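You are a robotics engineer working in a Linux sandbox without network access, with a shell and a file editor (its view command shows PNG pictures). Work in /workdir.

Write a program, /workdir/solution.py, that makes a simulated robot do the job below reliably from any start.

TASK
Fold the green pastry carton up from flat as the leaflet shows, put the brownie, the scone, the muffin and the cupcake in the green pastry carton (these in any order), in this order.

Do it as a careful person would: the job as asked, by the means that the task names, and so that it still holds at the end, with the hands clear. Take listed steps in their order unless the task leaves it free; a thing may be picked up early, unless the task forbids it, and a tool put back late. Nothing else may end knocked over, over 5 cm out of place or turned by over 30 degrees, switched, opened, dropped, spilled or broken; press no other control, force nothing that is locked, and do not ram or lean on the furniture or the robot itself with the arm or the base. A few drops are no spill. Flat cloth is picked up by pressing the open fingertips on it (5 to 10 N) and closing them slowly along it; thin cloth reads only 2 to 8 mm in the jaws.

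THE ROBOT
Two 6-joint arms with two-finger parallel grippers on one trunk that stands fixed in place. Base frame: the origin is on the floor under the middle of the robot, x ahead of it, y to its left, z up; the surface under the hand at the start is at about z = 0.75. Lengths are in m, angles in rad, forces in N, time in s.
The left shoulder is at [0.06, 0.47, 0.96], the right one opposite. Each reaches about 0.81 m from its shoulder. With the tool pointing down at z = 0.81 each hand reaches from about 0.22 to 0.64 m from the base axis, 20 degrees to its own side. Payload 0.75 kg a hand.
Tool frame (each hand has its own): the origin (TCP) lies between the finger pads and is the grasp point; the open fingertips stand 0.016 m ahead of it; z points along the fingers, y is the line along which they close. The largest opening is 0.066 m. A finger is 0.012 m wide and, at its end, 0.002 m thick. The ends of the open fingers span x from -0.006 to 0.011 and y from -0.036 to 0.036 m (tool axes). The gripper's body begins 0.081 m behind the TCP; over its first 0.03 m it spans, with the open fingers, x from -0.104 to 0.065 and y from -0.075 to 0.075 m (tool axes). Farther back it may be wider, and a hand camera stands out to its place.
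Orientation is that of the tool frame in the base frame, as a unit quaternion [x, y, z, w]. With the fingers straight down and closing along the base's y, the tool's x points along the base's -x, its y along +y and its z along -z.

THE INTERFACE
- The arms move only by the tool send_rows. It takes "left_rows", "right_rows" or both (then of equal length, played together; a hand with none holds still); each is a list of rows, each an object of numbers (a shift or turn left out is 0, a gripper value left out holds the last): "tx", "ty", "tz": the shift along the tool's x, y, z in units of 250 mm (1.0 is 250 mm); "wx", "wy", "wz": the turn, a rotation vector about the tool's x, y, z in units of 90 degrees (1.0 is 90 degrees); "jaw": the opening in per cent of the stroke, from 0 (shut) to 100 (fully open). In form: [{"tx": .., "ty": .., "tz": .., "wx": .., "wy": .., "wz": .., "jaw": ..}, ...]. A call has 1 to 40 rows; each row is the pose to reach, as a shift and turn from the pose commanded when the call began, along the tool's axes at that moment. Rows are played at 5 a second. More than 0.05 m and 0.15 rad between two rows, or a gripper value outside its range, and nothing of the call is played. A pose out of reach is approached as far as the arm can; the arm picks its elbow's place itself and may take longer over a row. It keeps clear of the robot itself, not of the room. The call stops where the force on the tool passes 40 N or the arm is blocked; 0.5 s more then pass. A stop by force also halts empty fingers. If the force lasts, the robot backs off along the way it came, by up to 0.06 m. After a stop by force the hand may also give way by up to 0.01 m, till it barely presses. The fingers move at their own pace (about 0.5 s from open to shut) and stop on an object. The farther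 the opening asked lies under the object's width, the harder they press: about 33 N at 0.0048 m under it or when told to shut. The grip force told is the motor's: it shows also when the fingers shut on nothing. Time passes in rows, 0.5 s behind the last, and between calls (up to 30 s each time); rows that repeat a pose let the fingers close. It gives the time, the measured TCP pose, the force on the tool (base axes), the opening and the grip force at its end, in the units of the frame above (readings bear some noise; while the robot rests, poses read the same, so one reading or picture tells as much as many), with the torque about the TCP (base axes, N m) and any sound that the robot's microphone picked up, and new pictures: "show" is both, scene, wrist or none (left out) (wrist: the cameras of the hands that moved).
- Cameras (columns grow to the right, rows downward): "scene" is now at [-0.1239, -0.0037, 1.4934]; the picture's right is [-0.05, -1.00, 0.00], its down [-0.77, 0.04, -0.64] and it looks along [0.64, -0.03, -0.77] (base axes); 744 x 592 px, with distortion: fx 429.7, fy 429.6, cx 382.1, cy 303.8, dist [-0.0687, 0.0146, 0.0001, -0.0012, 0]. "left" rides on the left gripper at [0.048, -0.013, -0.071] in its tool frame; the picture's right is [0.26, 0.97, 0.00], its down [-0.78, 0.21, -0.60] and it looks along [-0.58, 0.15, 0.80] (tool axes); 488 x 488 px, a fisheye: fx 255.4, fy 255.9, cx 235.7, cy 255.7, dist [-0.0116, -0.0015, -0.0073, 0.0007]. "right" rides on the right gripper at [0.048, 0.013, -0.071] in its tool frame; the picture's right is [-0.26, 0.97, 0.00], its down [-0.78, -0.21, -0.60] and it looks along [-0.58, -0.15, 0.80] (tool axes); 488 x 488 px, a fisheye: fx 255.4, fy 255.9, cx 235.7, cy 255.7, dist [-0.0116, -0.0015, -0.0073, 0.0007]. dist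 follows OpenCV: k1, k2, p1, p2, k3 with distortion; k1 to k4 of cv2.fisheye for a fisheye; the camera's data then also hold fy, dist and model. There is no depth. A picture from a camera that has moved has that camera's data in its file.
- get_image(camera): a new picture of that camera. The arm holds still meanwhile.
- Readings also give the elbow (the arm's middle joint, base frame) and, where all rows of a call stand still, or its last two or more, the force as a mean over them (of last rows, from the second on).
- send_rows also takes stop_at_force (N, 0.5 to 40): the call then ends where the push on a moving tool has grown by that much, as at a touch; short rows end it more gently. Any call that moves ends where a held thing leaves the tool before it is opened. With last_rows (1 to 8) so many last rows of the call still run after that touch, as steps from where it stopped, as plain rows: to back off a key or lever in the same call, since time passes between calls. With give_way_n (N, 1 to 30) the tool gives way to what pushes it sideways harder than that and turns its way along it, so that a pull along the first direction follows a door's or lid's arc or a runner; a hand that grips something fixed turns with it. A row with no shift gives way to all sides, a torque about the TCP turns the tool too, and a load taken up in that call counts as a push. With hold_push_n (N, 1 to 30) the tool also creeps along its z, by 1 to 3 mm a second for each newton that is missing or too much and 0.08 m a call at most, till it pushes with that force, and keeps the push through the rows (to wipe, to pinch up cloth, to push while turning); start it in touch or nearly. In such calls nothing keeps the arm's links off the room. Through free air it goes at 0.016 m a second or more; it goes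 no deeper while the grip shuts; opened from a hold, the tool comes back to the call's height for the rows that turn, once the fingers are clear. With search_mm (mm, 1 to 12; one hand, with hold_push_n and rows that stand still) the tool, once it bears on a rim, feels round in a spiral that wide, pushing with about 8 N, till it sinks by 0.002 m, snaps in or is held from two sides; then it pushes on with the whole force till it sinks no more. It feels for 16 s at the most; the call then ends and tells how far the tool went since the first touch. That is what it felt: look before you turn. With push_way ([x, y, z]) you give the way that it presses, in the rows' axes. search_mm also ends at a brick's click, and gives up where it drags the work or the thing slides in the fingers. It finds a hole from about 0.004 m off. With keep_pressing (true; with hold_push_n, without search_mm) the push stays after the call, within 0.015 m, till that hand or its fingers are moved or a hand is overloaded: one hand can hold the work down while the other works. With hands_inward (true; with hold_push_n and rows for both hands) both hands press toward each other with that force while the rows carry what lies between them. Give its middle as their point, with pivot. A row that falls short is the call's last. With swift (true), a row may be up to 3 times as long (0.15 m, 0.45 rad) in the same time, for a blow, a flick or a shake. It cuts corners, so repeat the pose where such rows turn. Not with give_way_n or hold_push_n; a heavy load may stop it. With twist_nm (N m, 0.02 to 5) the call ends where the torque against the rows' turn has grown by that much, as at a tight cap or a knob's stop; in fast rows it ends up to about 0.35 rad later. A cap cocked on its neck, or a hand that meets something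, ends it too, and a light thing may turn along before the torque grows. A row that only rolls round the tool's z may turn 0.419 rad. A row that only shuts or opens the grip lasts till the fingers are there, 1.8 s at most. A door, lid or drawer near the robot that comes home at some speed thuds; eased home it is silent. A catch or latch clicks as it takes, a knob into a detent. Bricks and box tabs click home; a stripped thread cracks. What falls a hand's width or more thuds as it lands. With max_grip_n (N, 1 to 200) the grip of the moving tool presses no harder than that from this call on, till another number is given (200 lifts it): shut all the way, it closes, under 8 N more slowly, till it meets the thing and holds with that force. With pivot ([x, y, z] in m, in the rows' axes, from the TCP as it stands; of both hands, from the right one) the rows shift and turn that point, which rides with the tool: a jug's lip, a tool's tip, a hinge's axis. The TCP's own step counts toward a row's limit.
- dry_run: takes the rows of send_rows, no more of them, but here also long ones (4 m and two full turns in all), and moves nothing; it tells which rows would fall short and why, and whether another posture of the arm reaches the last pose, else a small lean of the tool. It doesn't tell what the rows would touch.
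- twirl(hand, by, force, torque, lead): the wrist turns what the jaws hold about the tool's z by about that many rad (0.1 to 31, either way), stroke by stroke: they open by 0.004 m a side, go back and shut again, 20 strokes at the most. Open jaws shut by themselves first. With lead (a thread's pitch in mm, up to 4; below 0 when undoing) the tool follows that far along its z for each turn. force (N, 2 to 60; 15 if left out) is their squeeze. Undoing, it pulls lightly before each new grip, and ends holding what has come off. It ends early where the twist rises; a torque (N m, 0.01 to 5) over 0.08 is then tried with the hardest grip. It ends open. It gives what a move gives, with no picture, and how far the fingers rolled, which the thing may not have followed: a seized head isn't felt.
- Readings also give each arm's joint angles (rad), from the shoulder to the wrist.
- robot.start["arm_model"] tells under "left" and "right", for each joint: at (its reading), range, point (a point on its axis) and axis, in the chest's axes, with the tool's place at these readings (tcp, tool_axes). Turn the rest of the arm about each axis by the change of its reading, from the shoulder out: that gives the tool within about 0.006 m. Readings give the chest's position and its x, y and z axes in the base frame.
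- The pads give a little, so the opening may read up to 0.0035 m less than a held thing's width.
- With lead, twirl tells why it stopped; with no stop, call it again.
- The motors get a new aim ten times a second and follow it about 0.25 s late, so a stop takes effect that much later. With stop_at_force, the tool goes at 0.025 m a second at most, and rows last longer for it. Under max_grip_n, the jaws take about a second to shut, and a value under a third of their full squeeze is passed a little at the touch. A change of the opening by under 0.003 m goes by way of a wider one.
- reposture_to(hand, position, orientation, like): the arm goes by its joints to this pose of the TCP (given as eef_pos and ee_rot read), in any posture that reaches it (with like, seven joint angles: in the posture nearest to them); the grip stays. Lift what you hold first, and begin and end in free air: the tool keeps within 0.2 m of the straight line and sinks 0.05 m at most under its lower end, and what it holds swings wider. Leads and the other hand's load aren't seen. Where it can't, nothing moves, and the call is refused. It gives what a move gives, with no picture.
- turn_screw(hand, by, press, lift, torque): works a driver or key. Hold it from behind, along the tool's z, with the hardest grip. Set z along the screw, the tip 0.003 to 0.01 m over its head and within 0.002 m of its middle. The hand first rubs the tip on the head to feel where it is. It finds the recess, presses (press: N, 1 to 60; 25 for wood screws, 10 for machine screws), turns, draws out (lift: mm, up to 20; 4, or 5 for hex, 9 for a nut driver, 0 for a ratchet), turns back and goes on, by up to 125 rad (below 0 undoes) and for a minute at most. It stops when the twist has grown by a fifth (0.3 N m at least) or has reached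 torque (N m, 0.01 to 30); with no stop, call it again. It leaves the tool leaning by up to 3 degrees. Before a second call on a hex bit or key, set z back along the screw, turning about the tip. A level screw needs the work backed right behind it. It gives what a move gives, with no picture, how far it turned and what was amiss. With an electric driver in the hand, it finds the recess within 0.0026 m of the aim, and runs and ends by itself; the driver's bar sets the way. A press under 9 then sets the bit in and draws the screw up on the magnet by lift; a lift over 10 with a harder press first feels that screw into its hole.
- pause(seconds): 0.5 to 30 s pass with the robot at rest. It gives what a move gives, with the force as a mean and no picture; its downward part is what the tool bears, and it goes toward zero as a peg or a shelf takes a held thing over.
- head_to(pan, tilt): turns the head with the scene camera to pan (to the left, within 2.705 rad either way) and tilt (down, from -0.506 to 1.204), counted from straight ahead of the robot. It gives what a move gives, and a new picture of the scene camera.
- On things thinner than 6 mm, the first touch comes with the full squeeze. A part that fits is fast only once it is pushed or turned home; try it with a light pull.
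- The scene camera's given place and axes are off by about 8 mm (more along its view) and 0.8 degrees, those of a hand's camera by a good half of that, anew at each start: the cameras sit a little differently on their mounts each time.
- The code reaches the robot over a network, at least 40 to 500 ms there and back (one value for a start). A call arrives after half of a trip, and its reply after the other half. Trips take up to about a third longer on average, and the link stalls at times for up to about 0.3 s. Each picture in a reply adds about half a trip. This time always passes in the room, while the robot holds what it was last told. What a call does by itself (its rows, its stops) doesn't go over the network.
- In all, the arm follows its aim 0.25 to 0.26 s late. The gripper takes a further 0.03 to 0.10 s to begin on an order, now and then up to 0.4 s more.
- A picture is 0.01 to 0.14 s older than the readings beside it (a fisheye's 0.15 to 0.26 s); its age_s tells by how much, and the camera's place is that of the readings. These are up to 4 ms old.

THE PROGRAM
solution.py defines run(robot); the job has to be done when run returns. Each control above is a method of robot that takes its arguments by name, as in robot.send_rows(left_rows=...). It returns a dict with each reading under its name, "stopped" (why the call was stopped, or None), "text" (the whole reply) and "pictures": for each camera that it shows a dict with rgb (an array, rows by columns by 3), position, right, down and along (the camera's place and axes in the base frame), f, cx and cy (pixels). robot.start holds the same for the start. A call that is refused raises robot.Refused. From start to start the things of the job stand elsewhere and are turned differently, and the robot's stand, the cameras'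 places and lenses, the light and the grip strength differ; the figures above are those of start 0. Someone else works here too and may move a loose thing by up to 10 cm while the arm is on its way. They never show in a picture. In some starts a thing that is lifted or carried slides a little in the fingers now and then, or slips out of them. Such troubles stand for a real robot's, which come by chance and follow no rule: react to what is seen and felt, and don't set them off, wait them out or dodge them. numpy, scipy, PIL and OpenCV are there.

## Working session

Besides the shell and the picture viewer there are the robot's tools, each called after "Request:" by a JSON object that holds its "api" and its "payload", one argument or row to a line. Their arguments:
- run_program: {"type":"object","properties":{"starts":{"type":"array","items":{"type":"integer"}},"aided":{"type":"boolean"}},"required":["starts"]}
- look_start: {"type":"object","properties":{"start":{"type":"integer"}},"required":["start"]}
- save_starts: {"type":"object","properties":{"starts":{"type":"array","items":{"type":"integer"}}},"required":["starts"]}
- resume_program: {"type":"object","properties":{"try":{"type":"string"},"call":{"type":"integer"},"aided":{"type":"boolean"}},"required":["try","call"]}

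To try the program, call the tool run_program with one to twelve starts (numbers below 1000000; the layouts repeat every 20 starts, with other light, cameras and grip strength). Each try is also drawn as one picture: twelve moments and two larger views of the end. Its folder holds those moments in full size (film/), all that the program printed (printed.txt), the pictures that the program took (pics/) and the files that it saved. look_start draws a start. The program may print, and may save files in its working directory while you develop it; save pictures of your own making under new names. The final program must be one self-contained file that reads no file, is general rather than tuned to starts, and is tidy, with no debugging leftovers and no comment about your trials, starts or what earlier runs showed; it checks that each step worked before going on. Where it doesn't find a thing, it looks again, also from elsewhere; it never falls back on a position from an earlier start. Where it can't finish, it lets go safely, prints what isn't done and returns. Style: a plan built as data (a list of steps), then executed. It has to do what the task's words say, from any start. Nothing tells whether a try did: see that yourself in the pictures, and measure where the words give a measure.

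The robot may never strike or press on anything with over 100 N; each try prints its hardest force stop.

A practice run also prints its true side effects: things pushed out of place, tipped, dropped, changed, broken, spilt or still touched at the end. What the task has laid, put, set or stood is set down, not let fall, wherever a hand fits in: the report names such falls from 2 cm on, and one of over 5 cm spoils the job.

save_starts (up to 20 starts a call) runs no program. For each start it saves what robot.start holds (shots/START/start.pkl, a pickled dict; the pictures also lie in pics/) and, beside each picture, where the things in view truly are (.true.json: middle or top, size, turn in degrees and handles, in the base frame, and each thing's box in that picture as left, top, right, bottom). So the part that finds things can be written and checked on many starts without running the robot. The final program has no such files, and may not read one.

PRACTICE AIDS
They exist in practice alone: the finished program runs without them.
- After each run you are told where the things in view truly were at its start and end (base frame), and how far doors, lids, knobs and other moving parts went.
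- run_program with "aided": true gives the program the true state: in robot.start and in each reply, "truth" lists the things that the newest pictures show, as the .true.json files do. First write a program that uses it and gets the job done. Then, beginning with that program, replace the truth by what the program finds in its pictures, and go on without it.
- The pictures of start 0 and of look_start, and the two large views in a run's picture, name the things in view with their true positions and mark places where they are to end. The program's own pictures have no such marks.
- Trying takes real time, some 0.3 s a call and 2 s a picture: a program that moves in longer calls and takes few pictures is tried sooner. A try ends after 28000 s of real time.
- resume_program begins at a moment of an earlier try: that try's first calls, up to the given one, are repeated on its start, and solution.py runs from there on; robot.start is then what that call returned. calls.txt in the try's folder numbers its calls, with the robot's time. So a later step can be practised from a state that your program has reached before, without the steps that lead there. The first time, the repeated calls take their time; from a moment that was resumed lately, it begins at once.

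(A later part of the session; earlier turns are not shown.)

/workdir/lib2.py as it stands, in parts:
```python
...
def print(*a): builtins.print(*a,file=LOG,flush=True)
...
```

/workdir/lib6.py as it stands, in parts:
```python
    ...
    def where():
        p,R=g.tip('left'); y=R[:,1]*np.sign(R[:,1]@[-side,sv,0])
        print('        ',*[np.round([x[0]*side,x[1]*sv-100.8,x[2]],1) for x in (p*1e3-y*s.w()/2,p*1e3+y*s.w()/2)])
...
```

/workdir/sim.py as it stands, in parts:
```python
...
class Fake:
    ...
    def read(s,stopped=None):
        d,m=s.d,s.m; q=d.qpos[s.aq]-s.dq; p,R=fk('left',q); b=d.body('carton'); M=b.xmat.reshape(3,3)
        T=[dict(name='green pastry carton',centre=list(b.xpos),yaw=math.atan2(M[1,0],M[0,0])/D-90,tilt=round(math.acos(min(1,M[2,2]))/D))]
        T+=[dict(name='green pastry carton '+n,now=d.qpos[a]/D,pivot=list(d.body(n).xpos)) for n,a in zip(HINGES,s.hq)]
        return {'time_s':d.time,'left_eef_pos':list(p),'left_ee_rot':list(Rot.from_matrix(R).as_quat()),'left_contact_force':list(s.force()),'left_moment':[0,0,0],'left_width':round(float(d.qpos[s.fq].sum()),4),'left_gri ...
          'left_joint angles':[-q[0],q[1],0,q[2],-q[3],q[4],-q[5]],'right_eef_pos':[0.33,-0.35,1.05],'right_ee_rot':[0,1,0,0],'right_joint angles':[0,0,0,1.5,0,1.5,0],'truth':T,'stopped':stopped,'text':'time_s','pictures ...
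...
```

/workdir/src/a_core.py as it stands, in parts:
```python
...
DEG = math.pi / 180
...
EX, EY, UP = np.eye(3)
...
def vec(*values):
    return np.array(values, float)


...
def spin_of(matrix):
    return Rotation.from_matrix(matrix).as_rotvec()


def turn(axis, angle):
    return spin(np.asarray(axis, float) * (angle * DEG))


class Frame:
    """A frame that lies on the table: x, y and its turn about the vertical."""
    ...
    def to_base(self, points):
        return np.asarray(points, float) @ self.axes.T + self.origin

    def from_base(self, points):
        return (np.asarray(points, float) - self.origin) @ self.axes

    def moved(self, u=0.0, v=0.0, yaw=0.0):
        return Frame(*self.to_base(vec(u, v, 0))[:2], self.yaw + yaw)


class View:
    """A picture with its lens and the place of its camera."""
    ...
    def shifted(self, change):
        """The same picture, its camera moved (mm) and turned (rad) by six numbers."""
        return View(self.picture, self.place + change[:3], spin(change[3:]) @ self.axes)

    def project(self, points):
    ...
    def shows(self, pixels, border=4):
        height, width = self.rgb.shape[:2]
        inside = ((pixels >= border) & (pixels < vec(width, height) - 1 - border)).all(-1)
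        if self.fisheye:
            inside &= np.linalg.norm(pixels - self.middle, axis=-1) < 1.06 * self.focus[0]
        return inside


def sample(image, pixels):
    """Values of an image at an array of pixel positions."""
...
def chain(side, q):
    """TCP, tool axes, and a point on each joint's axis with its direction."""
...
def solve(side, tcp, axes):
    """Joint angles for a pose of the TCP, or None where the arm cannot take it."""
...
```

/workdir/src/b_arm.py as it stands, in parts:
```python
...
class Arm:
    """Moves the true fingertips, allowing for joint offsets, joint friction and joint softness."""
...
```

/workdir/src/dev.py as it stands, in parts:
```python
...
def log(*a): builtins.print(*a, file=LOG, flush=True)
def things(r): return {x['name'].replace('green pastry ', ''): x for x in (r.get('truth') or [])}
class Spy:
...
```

View /workdir/v/a.png

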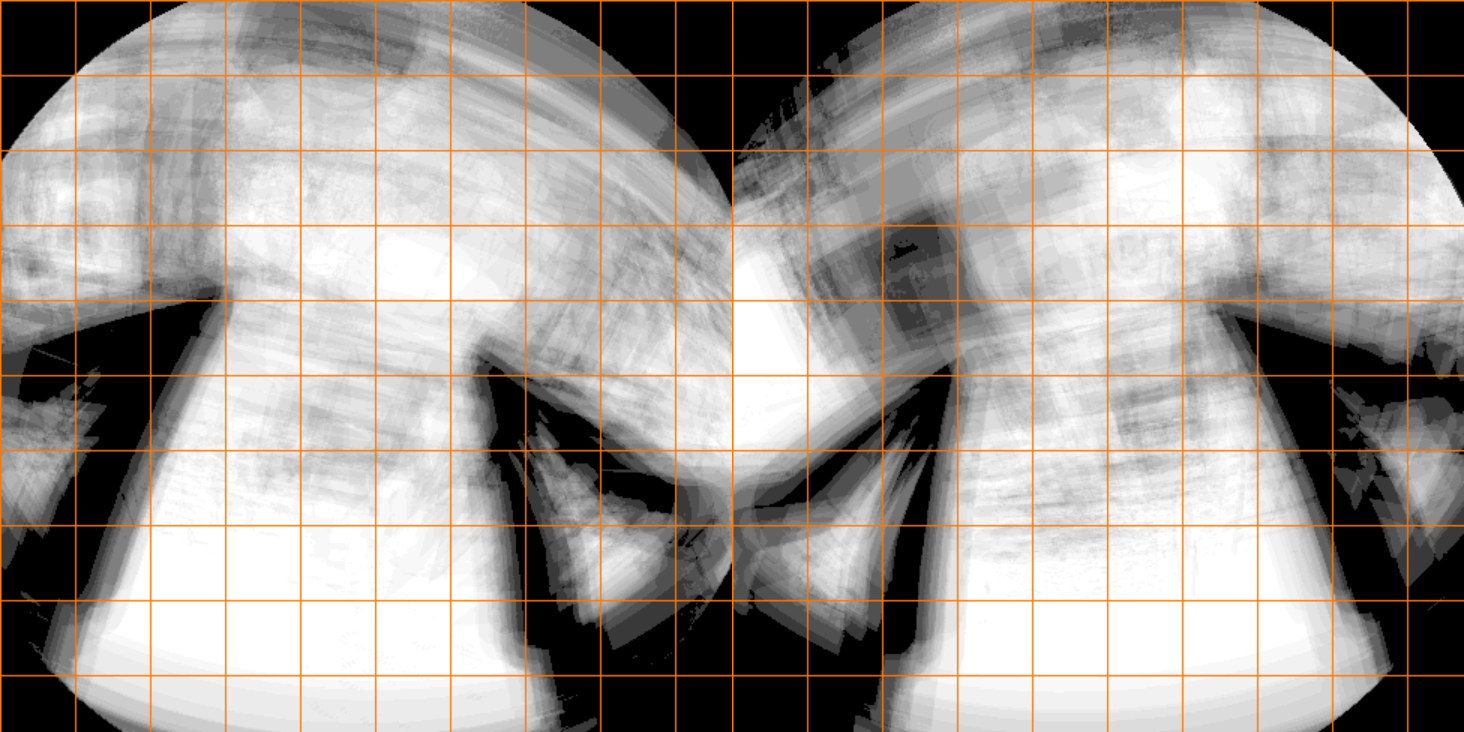

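```bash
cd /workdir; cat > src/d_vision.py <<'EOF'

# ------------------------------------------------------------ carton vision

FINGER_ZONES = [np.array([(0, 208), (165, 176), (142, 255), (88, 400), (60, 488), (0, 488)]),
                np.array([(306, 214), (328, 214), (488, 300), (488, 488), (340, 488), (330, 400), (306, 290)])]


class Cues:
    """What a picture tells about the card: how green, how tan and how bright each pixel is."""

    def __init__(self, picture, side=None):
        red, green, blue = np.moveaxis(cv2.GaussianBlur(picture["rgb"].astype(np.float32), (0, 0), 0.6), -1, 0)
        light = (red + green + blue) / 3
        self.green = (green - (red + blue) / 2) / (0.6 * light + 40)
        self.tan = (red - green) / (0.6 * light + 40)
        self.light = np.log(light + 12)
        self.all = np.dstack([self.green, self.tan, self.light])
        clear = np.ones(light.shape, np.uint8)
        if side:
            zones = [zone if side == "left" else zone * (-1, 1) + (471, 0) for zone in FINGER_ZONES]
            cv2.fillPoly(clear, [np.where(zone == 471, 488, zone).astype(np.int32) for zone in zones], 0)
        self.clear = clear.astype(np.float32)

    def seen(self, view, pixels):
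        return view.shows(pixels) & (sample(self.clear, pixels) > 0.5)


def outline_points(outline, sides, step):
    """Points along an outline's sides, the outward directions there, and the kinds of side."""
    corners = np.array(outline, float)
    points, outward, kinds = [], [], []
    for a, b, kind in zip(corners, np.roll(corners, -1, 0), sides):
        length = np.linalg.norm(b - a)
        count = int(length / step + 0.5) if length > 3.9 else 0
        for k in (np.arange(count) + 0.5) / max(count, 1):
            points.append([*a + (b - a) * k, 0])
            outward.append([(b - a)[1] / length, (a - b)[0] / length, 0])
            kinds.append(kind)
    return np.array(points), np.array(outward), np.array(kinds)


def blank_edges():
    """Points on the top face of the flat blank, along its rim and round its slots, with outward directions."""
    quarter = [(103.2, 0), (103.2, 98.5), (102, 98.6), (99, 132), (85.5, 155.5), (68, 155.5), (63.2, 151.5),
               (63.2, 143), (59, 143), (56, 188.3), (45, 188.3), (19, 188.3), (0, 188.3)]
    points, outward, kinds = outline_points(quarter, "ccccccccc-c--", 4)
    points, outward = points[kinds == "c"], outward[kinds == "c"]
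    parts = [(points * (su, sv, 1), outward * (su, sv, 1)) for su in (1, -1) for sv in (1, -1)]
    parts += [outline_points(slot, "cccc", 2)[:2] for slot in SLOTS]
    return np.concatenate([p for p, _ in parts]) + UP * CARD, np.concatenate([n for _, n in parts])


def image_normals(view, points, outward, tangent):
    """Pixels of edge points, and the unit directions across the edges in the picture."""
    pixels = view.project(points)
    along = view.project(points + tangent) - pixels
    across = np.stack([along[..., 1], -along[..., 0]], -1)
    across /= np.linalg.norm(across, axis=-1, keepdims=True) + 1e-9
    lean = ((view.project(points + outward) - pixels) * across).sum(-1)
    return pixels, across * np.where(lean < 0, -1, 1)[..., None], np.abs(lean)


def peak_offsets(scores, offsets):
    """Where each row of scores peaks, with a slight liking for the middle, and how high."""
    rows = np.arange(len(scores))
    best = np.argmax(scores * (1 - 0.3 * np.abs(offsets) / offsets.max()), 1).clip(1, len(offsets) - 2)
    a, b, c = scores[rows, best - 1], scores[rows, best], scores[rows, best + 1]
    fine = np.clip(0.5 * (a - c) / np.minimum(a - 2 * b + c, -1e-6), -1, 1)
    return offsets[best] + fine * (offsets[1] - offsets[0]), b


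def settle(residuals, state, start, spread, tolerance, rounds=3):
    """Robust Gauss-Newton steps, with a prior of the given spread about start."""
    stiffness = np.diag(1 / np.asarray(spread, float) ** 2)
    nudges = np.diag(np.asarray(spread, float) * 1e-4)
    error = residuals(state)
    slopes = np.stack([(residuals(state + nudge) - error) / nudge.sum() for nudge in nudges], 1)
    for _ in range(rounds):
        weight = 1 / (tolerance ** 2 + error ** 2) / 4
        normal = slopes.T @ (slopes * weight[:, None]) + stiffness
        state = state - np.linalg.solve(normal, slopes.T @ (weight * error) + stiffness @ (state - start))
        error = residuals(state)
    return state, error, np.sqrt(np.diag(np.linalg.inv(normal)))


def table_map(view, image, around, half, cell, height=CARD):
    """The image laid on the table about a frame's origin: rows run along u, columns along v."""
    u, v = np.meshgrid(np.arange(-half[0], half[0] + 1, cell), np.arange(-half[1], half[1] + 1, cell), indexing="ij")
    pixels = view.project(around.to_base(np.dstack([u, v, np.full(u.shape, height)])))
    return sample(image, pixels), pixels


def find_blank(view, cues, around, reach, turns):
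    """The frame in which the flat blank best covers what is green, and how well it does (up to 1)."""
    cell, half = 4, 224
    green, pixels = table_map(view, cues.green, around, (half + reach[0], half + reach[1]), cell)
    vote = (np.clip(green / 0.1 - 1.8, -1, 1) * cues.seen(view, pixels)).astype(np.float32)
    rim = np.array([(103, 98), (99, 132), (85, 155), (59, 155), (56, 188)], float)
    rim = np.concatenate([rim, rim[::-1] * (-1, 1), -rim, rim[::-1] * (1, -1)])
    best = (-1, around)
    for yaw in turns:
        shape = np.zeros((2 * half // cell + 1,) * 2, np.uint8)
        corners = (rim @ turn(UP, yaw)[:2, :2].T + half) / cell
        cv2.fillPoly(shape, [np.round(corners[:, ::-1] * 16).astype(np.int32)], 1, shift=4)
        template = 2 * shape.astype(np.float32) - cv2.dilate(shape, np.ones((9, 9), np.uint8))
        _, score, _, (column, row) = cv2.minMaxLoc(cv2.matchTemplate(vote, template, cv2.TM_CCORR))
        found = around.moved(row * cell - reach[0], column * cell - reach[1], yaw)
        best = max(best, (score / np.abs(template).sum(), found), key=lambda pair: pair[0])
    return best[1], best[0]


def place_camera(view, cues, blank, reaches=(14, 10, 6, 4, 2.5, 2)):
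    """The view with its camera placed so that the blank's edges fit, and the share of them that do."""
    points, outward = blank_edges()
    points, outward = blank.to_base(points), outward @ blank.axes.T
    shift, fitted = np.zeros(6), 0.0
    for reach in reaches:
        pixels, across, _ = image_normals(view.shifted(shift), points, outward, np.cross(UP, outward))
        offsets = np.arange(-reach - 1, reach + 1.1, 0.5)
        profile = sample(cues.green, pixels[:, None] + across[:, None] * offsets[:, None])
        found, step = peak_offsets(profile[:, :-4] - profile[:, 4:], offsets[2:-2])
        edges = pixels + across * found[:, None]
        seen = cues.seen(view, edges)
        good = seen & (step > 0.08)
        if good.sum() < 60:
            return view, 0.0
        shift, error, _ = settle(
            lambda x: ((view.shifted(x).project(points[good]) - edges[good]) * across[good]).sum(1),
            shift, np.zeros(6), [30] * 3 + [0.1] * 3, max(0.4, reach / 5))
        fitted = (np.abs(error) < 1).sum() / max(seen.sum(), 150)
    return view.shifted(shift), fitted


Sighting = namedtuple("Sighting", "picture joints place axes")


def calibrate(arm, sightings, carton):
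    """Fits joint offsets, camera mount and the carton's frame to camera poses measured against the carton.

    Where the carton was moved between two pictures, it is given one frame before and one after."""
    def misfit(x, split):
        errors = []
        for index, seen in enumerate(sightings):
            frame = carton.moved(*(x[12:15] if index >= split else x[15:18]))
            view = arm.view(seen.picture, seen.joints, x[:6], x[6:12])
            errors += [(frame.from_base(view.place) - seen.place) / 0.8,
                       spin_of(frame.axes.T @ view.axes @ seen.axes.T) / (0.25 * DEG)]
        return np.concatenate(errors + [x / spread])

    spread = vec(*vec(0.7, 1, 1.2, 2.5, 2.5, 2.5) * DEG, 3, 3, 3, *[0.4 * DEG] * 3, *[60, 60, 20] * 2)
    start = np.concatenate([arm.offsets, arm.mount, np.zeros(6)])
    fit = least_squares(misfit, start, args=(0,), x_scale=spread, max_nfev=12)
    if fit.cost > 8 * len(sightings) + 15:
        fits = [least_squares(misfit, start, args=(split,), x_scale=spread, max_nfev=12)
                for split in range(1, len(sightings))]
        fit = min([fit] + [other for other in fits if other.cost < fit.cost / 2], key=lambda one: one.cost)
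    arm.offsets, arm.mount = fit.x[:6], fit.x[6:12]
    return carton.moved(*fit.x[12:15]), fit

EOF
cat > lib.py <<'EOF'
import pickle,glob,json,time,sys
for f in ('a_core','b_arm','c_carton','d_vision'): exec(open(f'/workdir/src/{f}.py').read())
np.set_printoptions(suppress=True,linewidth=220)
class Rb:
    def __init__(s,r): s.start=r
def things(r): return {x['name'].replace('green pastry ', ''): x for x in (r.get('truth') or [])}
EOF
cat > t1.py <<'EOF'
exec(open('lib.py').read())
for d in sorted(glob.glob('runs/044*')):
    out=pickle.load(open(d+'/cal.pkl','rb')); pic=out[0][1]['pictures']['scene']; c=things(out[0][1])['carton']
    t=time.time(); blank,score=find_blank(View(pic),Cues(pic),Frame(380,200,0),(160,200),range(-45,46,3))
    print(d,'scene',round(blank.x),round(blank.y),blank.yaw,round(score,2),'true',c['centre'],c['yaw']+90,'%.2fs'%(time.time()-t))
    arm=Arm(Rb(out[1][1]),'left'); S=[]; line=''
    for _,r in out[1:]:
        t=time.time(); arm.reply=r; pic=r['pictures']['left']; cu=Cues(pic,'left'); v=arm.view(pic,arm.joints)
        f,sc=find_blank(v,cu,blank,(60,60),range(-12,13,3)); v2,ok=place_camera(v,cu,f)
        line+=' %.2f/%.2f'%(sc,ok)
        if ok>0.6: S.append(Sighting(pic,arm.joints,f.from_base(v2.place),f.axes.T@v2.axes))
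        if len(S) in (1,4): blank,fit=calibrate(arm,S,blank)
    t=time.time(); blank,fit=calibrate(arm,S,blank); print(line,'%.2fs'%(time.time()-t))
    e=fit.fun[:6*len(S)].reshape(-1,6)*[.8,.8,.8,.25,.25,.25]
    print(' dq',np.round(arm.offsets/DEG,2),'mount',np.round(arm.mount[:3],1),np.round(arm.mount[3:]/DEG,2),'blank %.1f %.1f %.1f'%(blank.x,blank.y,blank.yaw),'cost %.1f'%fit.cost,'rms',np.round(np.sqrt((e**2).mean(0)),2))
    if '-v' in sys.argv: print(e.round(2))
EOF
python3 t1.py
```

```text
runs/044_start0 scene 292 108 6.0 0.8 true [0.287, 0.125, 0.751] 7.0 0.08s
 0.74/0.79 0.75/0.78 0.81/0.68 0.72/0.70 0.73/0.63 0.73/0.59 0.75/0.82 0.76/0.66 0.75/0.74 0.18s
 dq [ 0.   -0.27  0.46  2.23 -2.44  2.19] mount [-3.  -0.4 -2.3] [0.65 0.03 0.07] blank 298.0 132.4 7.8 cost 22.1 rms [0.94 0.51 0.59 0.23 0.29 0.08]
runs/044_start1 scene 400 240 24.0 0.94 true [0.405, 0.247, 0.751] 26.0 0.06s
 0.73/0.83 0.76/0.82 0.83/0.80 0.74/0.77 0.73/0.68 0.75/0.64 0.74/0.80 0.74/0.75 0.73/0.85 0.26s
 dq [-0.   -0.34  0.42  0.36 -0.17  2.13] mount [-3.2 -0.7 -2.9] [0.36 0.71 0.07] blank 404.2 249.0 25.3 cost 29.9 rms [0.83 0.66 0.74 0.22 0.37 0.13]
runs/044_start15 scene 440 240 15.0 0.91 true [0.412, 0.254, 0.751] 14.0 0.07s
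 0.70/0.85 0.72/0.79 0.81/0.76 0.67/0.70 0.72/0.64 0.71/0.64 0.71/0.80 0.70/0.69 0.72/0.81 0.29s
 dq [ 0.   -0.14  0.37 -1.62 -0.96  1.4 ] mount [-5.4 -0.2  0.1] [-0.04 -0.35  0.06] blank 410.4 250.8 13.2 cost 19.4 rms [0.91 0.48 0.44 0.16 0.26 0.13]
runs/044_start18 scene 448 220 -9.0 0.94 true [0.44, 0.194, 0.751] -8.0 0.07s
 0.71/0.82 0.70/0.80 0.78/0.76 0.77/0.71 0.71/0.72 0.71/0.64 0.68/0.77 0.70/0.62 0.67/0.78 0.24s
 dq [-0.    0.32 -0.09  7.23 -0.06 -1.62] mount [-4.5  1.9  3.3] [-0.27  0.65 -0.04] blank 452.0 214.6 -6.3 cost 42.3 rms [1.13 0.6  1.09 0.23 0.29 0.25]
runs/044_start3 scene 324 324 -9.0 0.95 true [0.333, 0.318, 0.751] -9.0 0.05s
 0.73/0.87 0.71/0.87 0.76/0.88 0.72/0.70 0.75/0.69 0.72/0.64 0.75/0.82 0.67/0.64 0.71/0.78 0.21s
 dq [-0.   -0.16 -0.04 -2.39  1.85  0.68] mount [-2.4  3.3  2.2] [ 0.06  0.   -0.02] blank 325.7 313.2 -10.1 cost 25.0 rms [0.64 0.87 0.73 0.18 0.28 0.2 ]
runs/044_start9 scene 332 136 -21.0 0.92 true [0.332, 0.152, 0.751] -21.0 0.07s
 0.75/0.74 0.77/0.82 0.79/0.68 0.75/0.66 0.76/0.71 0.72/0.64 0.72/0.71 0.69/0.54 0.69/0.74 0.17s
 dq [ 0.   -0.07  0.38  2.47 -0.27  1.4 ] mount [-3.  -0.8  2.4] [ 0.05 -0.    0.06] blank 335.8 158.3 -21.6 cost 26.2 rms [0.94 0.55 0.74 0.2  0.34 0.25]
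```

```bash
cd /workdir; cat > t2.py <<'EOF'
exec(open('lib.py').read())
ALL={}
for d in sorted(glob.glob('runs/044*')):
    out=pickle.load(open(d+'/cal.pkl','rb')); pic=out[0][1]['pictures']['scene']
    blank,score=find_blank(View(pic),Cues(pic),Frame(380,200,0),(160,200),range(-45,46,3))
    arm=Arm(Rb(out[1][1]),'left'); S=[]
    for _,r in out[1:]:
        arm.reply=r; pic=r['pictures']['left']; cu=Cues(pic,'left'); v=arm.view(pic,arm.joints)
        f,sc=find_blank(v,cu,blank,(60,60),range(-12,13,3)); v2,ok=place_camera(v,cu,f)
        S.append(Sighting(pic,arm.joints,f.from_base(v2.place),f.axes.T@v2.axes))
        if len(S) in (1,4): blank,fit=calibrate(arm,S,blank)
    blank,fit=calibrate(arm,S,blank); ALL[d]=([tuple(s) for s in S],(blank.x,blank.y,blank.yaw),arm.offsets,arm.mount)
    print(d)
    for s in S:
        v=arm.view(s.picture,s.joints); pts,ax=chain('left',s.joints+arm.offsets)[2:]
        dp=blank.to_base(s.place)-v.place; dw=spin_of(blank.axes@s.axes@v.axes.T)
        J=np.r_[np.cross(ax,v.place-pts).T,ax.T]; dq=np.linalg.solve(J,np.r_[dp,dw])
        com=chain('left',s.joints+arm.offsets)[0]; com=0.5*(com+pts[3]); tq=-np.cross(ax,com-pts)[:,2]
        print('  q',np.round(s.joints/DEG).astype(int),'dp',dp.round(1),'dw',(dw/DEG).round(2),'dq',(dq/DEG).round(2),'arm',tq[3:].round(),s.picture['age_s'])
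pickle.dump(ALL,open('cal44.pkl','wb'))
EOF
python3 t2.py | head -42
```

```text
runs/044_start0
  q [-60  18 100   0  63 -60] dp [ 0.5 -0.3  0.5] dw [0.06 0.22 0.04] dq [ 0.09  0.1  -0.24 -0.2   0.29  0.16] arm [-3.  2. -0.] 0.23
  q [-43  39  74 -20  90 -39] dp [-1.2 -0.5 -0.6] dw [ 0.55 -0.42 -0.13] dq [-0.27 -0.07  0.08  0.6  -0.07 -0.4 ] arm [ 28. -36.  -0.] 0.238
  q [-67  38  72  10  94  -7] dp [0.6 0.3 1.1] dw [-0.05  0.47  0.17] dq [ 0.19 -0.02 -0.17 -0.4   0.28  0.24] arm [-20. -36.   0.] 0.222
  q [-54  16 105   0  59  65] dp [ 1.2 -0.9  0. ] dw [ 0.33  0.28 -0.13] dq [ 0.06  0.37 -0.54 -0.06  0.59  0.25] arm [-3.  5.  0.] 0.217
  q [-75  10 121  33  47  -7] dp [-1.4  0.1 -0.4] dw [-0.43  0.23  0.02] dq [-0.1  -0.19  0.26 -0.18 -0.42 -0.21] arm [-30.  -2.   0.] 0.225
  q [-40   3 131 -35  34  77] dp [-0.6  0.5  0.3] dw [ 0.11 -0.49 -0.14] dq [-0.19 -0.28  0.27  0.43 -0.43 -0.21] arm [20. 14.  0.] 0.243
  q [-54  26  88  -8  73 -96] dp [ 0.5  0.2 -0.8] dw [ 0.14 -0.01 -0.  ] dq [ 0.04  0.11 -0.04  0.1   0.04 -0.  ] arm [ 8. -8. -0.] 0.23
  q [-65  36  76   8  86 -67] dp [-0.4  1.3  0.2] dw [-0.3   0.2   0.02] dq [ 0.1  -0.35  0.58 -0.26 -0.45  0.12] arm [-17. -28.  -0.] 0.248
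  q [-58  19 103   0  58 -58] dp [ 0.7 -0.8  0.2] dw [0.09 0.1  0.12] dq [ 0.05  0.19 -0.33 -0.05  0.27 -0.03] arm [-3.  4. -0.] 0.222
runs/044_start1
  q [-36  15 105   0  62 -35] dp [ 0.3 -0.2  0.5] dw [0.1  0.29 0.1 ] dq [ 0.04  0.13 -0.26 -0.11  0.41 -0.01] arm [-0. -2. -0.] 0.239
  q [-25  46  62 -12 100 -24] dp [ 0.1  0.5 -1.5] dw [0.15 0.08 0.04] dq [ 0.04  0.12  0.09  0.09 -0.08 -0.02] arm [ 19. -47.   0.] 0.234
  q [-47  32  84  17  84   9] dp [-0.1  0.6  0.2] dw [-0.44  0.17 -0.01] dq [ 0.13 -0.21  0.2  -0.35 -0.28  0.23] arm [-26. -34.   0.] 0.239
  q [-30  17 103   0  59  90] dp [-0.2 -0.2  0.6] dw [0.18 0.02 0.04] dq [-0.08 -0.02 -0.08  0.17  0.2  -0.21] arm [-1.  0. -0.] 0.224
  q [-45   3 131  34  32  17] dp [1.4 0.4 0.9] dw [-0.33  0.6  -0.02] dq [ 0.52 -0.08 -0.33 -1.74  0.01  1.94] arm [-22.  13.   0.] 0.225
  q [-11  11 119 -33  49 101] dp [-1.4 -0.6  0.8] dw [ 0.43 -0.64 -0.29] dq [-0.36 -0.5   0.49  0.41 -0.68 -0.07] arm [31. -7. -0.] 0.247
  q [-32  26  88  -6  75 -75] dp [ 0.8 -1.1 -0.7] dw [ 0.27  0.27 -0.05] dq [-0.09  0.43 -0.58  0.09  0.51 -0.12] arm [  8. -15.   0.] 0.229
  q [-45  30  87  14  78 -50] dp [-1.5  0.6  0. ] dw [-0.22 -0.14 -0.06] dq [-0.07 -0.37  0.58 -0.03 -0.47 -0.11] arm [-21. -26.  -0.] 0.224
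  q [-33  19 104   0  58 -34] dp [0.5 0.2 0.3] dw [0.09 0.11 0.22] dq [ 0.07  0.06 -0.14  0.02  0.23 -0.16] arm [-1. -0. -0.] 0.23
runs/044_start15
  q [-35  16 104   0  62 -35] dp [ 0.3 -0.4  0.3] dw [ 0.14  0.1  -0.  ] dq [-0.04  0.1  -0.21  0.07  0.26 -0.08] arm [ 2. -2.  0.] 0.207
  q [-23  46  62 -12 101 -23] dp [-1.3 -0.5 -0.4] dw [ 0.29 -0.34 -0.06] dq [-0.18 -0.31  0.52  0.32 -0.45 -0.13] arm [ 22. -45.   0.] 0.194
  q [-46  32  83  17  85  10] dp [0.6 0.6 0.6] dw [-0.27  0.41 -0.23] dq [ 0.17 -0.06 -0.05 -0.34  0.05  0.6 ] arm [-24. -32.   0.] 0.203
  q [-28  18 103   0  59  91] dp [ 0.8 -0.4  0.2] dw [ 0.08  0.26 -0.06] dq [ 0.02  0.2  -0.37 -0.06  0.43  0.1 ] arm [2. 2. 0.] 0.222
  q [-43   4 131  34  31  20] dp [-1.  -0.2 -0.2] dw [-0.13  0.1   0.23] dq [-0.1  -0.06  0.08 -0.13  0.03 -0.25] arm [-19.  17.  -0.] 0.202
  q [-10  12 118 -33  50 101] dp [-0.4  0.1  0.5] dw [ 0.16 -0.24  0.15] dq [-0.07 -0.22  0.19  0.13 -0.31 -0.19] arm [33. -8. -0.] 0.191
  q [-31  27  87  -6  75 -74] dp [ 0.  -0.  -0.6] dw [ 0.09 -0.07 -0.03] dq [-0.03  0.05  0.02  0.12 -0.08 -0.04] arm [ 11. -14.   0.] 0.217
  q [-44  30  86  14  78 -48] dp [-0.8  0.9 -0.4] dw [-0.17 -0.07 -0.08] dq [ 0.02 -0.25  0.48 -0.03 -0.42  0.04] arm [-19. -25.  -0.] 0.203
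  q [-32  19 103   0  58 -32] dp [ 1.9 -0.1  0.6] dw [0.19 0.34 0.09] dq [ 0.14  0.35 -0.65 -0.01  0.68  0.04] arm [ 2.  1. -0.] 0.201
runs/044_start18
  q [-39  26  90   0  66 -38] dp [-0.3  0.9  0. ] dw [-0.   -0.08 -0.13] dq [ 0.05 -0.16  0.25  0.06 -0.17  0.14] arm [-10.  -3.   0.] 0.227
  q [-28  64  25 -15 117 -32] dp [ 1.6 -0.8  1.3] dw [-0.11 -0.11 -0.18] dq [-0.01  1.29 -2.85 -0.06  1.42 -0.02] arm [ 12. -45.  -0.] 0.24
  q [-49  45  58  16  96  10] dp [-0.7  0.7 -1.4] dw [ 0.03  0.26 -0.05] dq [ 0.02 -0.07  0.44 -0.16 -0.2   0.03] arm [-38. -33.   0.] 0.227
  q [-33  26  88   0  65  86] dp [-0.9  0.   0.2] dw [ 0.05 -0.26  0.1 ] dq [-0.1  -0.2   0.32  0.22 -0.28 -0.32] arm [-10.  -0.  -0.] 0.247
  q [-47  12 117  31  37  20] dp [ 1.1 -0.7  0.5] dw [0.68 0.42 0.63] dq [-0.01  0.51 -0.87 -0.62  1.26  0.41] arm [-29.  10.   0.] 0.231
  q [-18  18 107 -31  51  91] dp [ 0.6 -1.   1.6] dw [ 0.14 -0.31  0.29] dq [-0.19 -0.14 -0.17  0.32 -0.16 -0.65] arm [25.  2. -0.] 0.238
  q [-35  37  69  -6  82 -78] dp [ 1.  -0.4  0.5] dw [ 0.14 -0.02 -0.13] dq [-0.    0.24 -0.55  0.14  0.37  0.09] arm [ -2. -15.   0.] 0.255
  q [-47  42  65  14  87 -49] dp [-1.9  0.7 -1.7] dw [ 0.03 -0.28 -0.01] dq [-0.15 -0.37  1.01  0.2  -0.69 -0.47] arm [-34. -26.  -0.] 0.242
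  q [-36  29  87   0  64 -37] dp [-0.7  0.4 -1. ] dw [ 0.1  -0.46 -0.02] dq [-0.11 -0.2   0.5   0.43 -0.58 -0.35] arm [-10.  -1.  -0.] 0.231
runs/044_start3
  q [-33  -2 127   0  56 -32] dp [0.7 0.2 0.3] dw [-0.03  0.11 -0.07] dq [ 0.12  0.09 -0.16 -0.09  0.15  0.24] arm [ 3. -5. -0.] 0.251
```

```bash
cd /workdir; cat > t3.py <<'EOF'
exec(open('lib.py').read())
ALL=pickle.load(open('cal44.pkl','rb')); rows=[]
for d,(S,b,dq,mount) in ALL.items():
    G=np.max([Cues(s[0]).green for s in S],0); S=[Sighting(*s) for s in S]
    arm=Arm(Rb(pickle.load(open('shots/0/start.pkl','rb'))),'left'); arm.offsets,arm.mount=dq,mount
    v=arm.view(S[0].picture,S[0].joints); tcp,ax=chain('left',S[0].joints+dq)[:2]
    im=cv2.cvtColor(np.clip(G*500,0,255).astype(np.uint8),cv2.COLOR_GRAY2BGR); tiles=[]
    for sy,(x0,y0) in ((-1,(125,160)),(1,(290,200))):
        t=cv2.resize(im[y0:y0+70,x0:x0+60],None,fx=4,fy=4,interpolation=cv2.INTER_CUBIC)
        for x in (-1.5,8):
            for y in (33,35):
                p=v.project(tcp+ax@vec(x,sy*y,16)); cv2.circle(t,(int((p[0]-x0+0.5)*4),int((p[1]-y0+0.5)*4)),2,(0,0,255),-1)
        tiles.append(t)
    rows.append(np.vstack(tiles))
cv2.imwrite('v/a.png',np.hstack(rows))
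EOF
python3 t3.py
```

```text
(no output)
```

View /workdir/v/a.png

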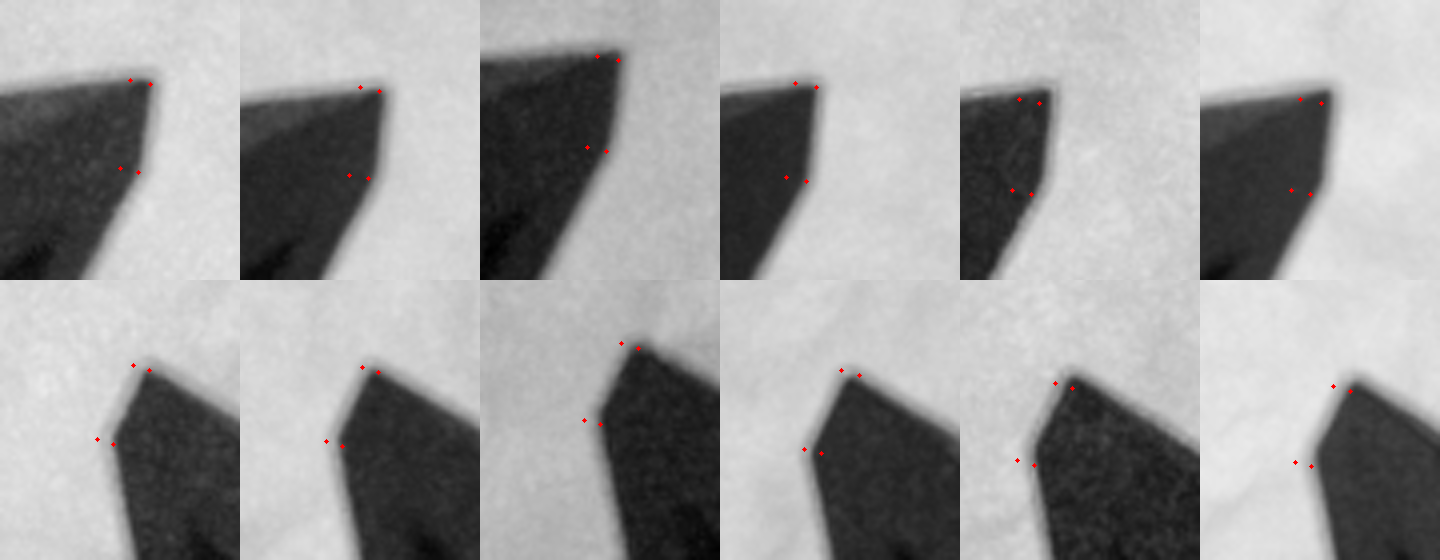

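```bash
cd /workdir; cat > t4.py <<'EOF'
exec(open('lib.py').read())
tiles=[]
for d in sorted(glob.glob('runs/044*')):
    out=pickle.load(open(d+'/cal.pkl','rb')); pic=out[0][1]['pictures']['scene']
    im,_=table_map(View(pic),pic['rgb'],Frame(420,130,0),(260,560),1.5); tiles.append(im[::-1,::-1,::-1])
cv2.imwrite('v/a.png',np.vstack([np.hstack(tiles[i:i+2]) for i in (0,2,4)]))
EOF
python3 t4.py
```

```text
(no output)
```

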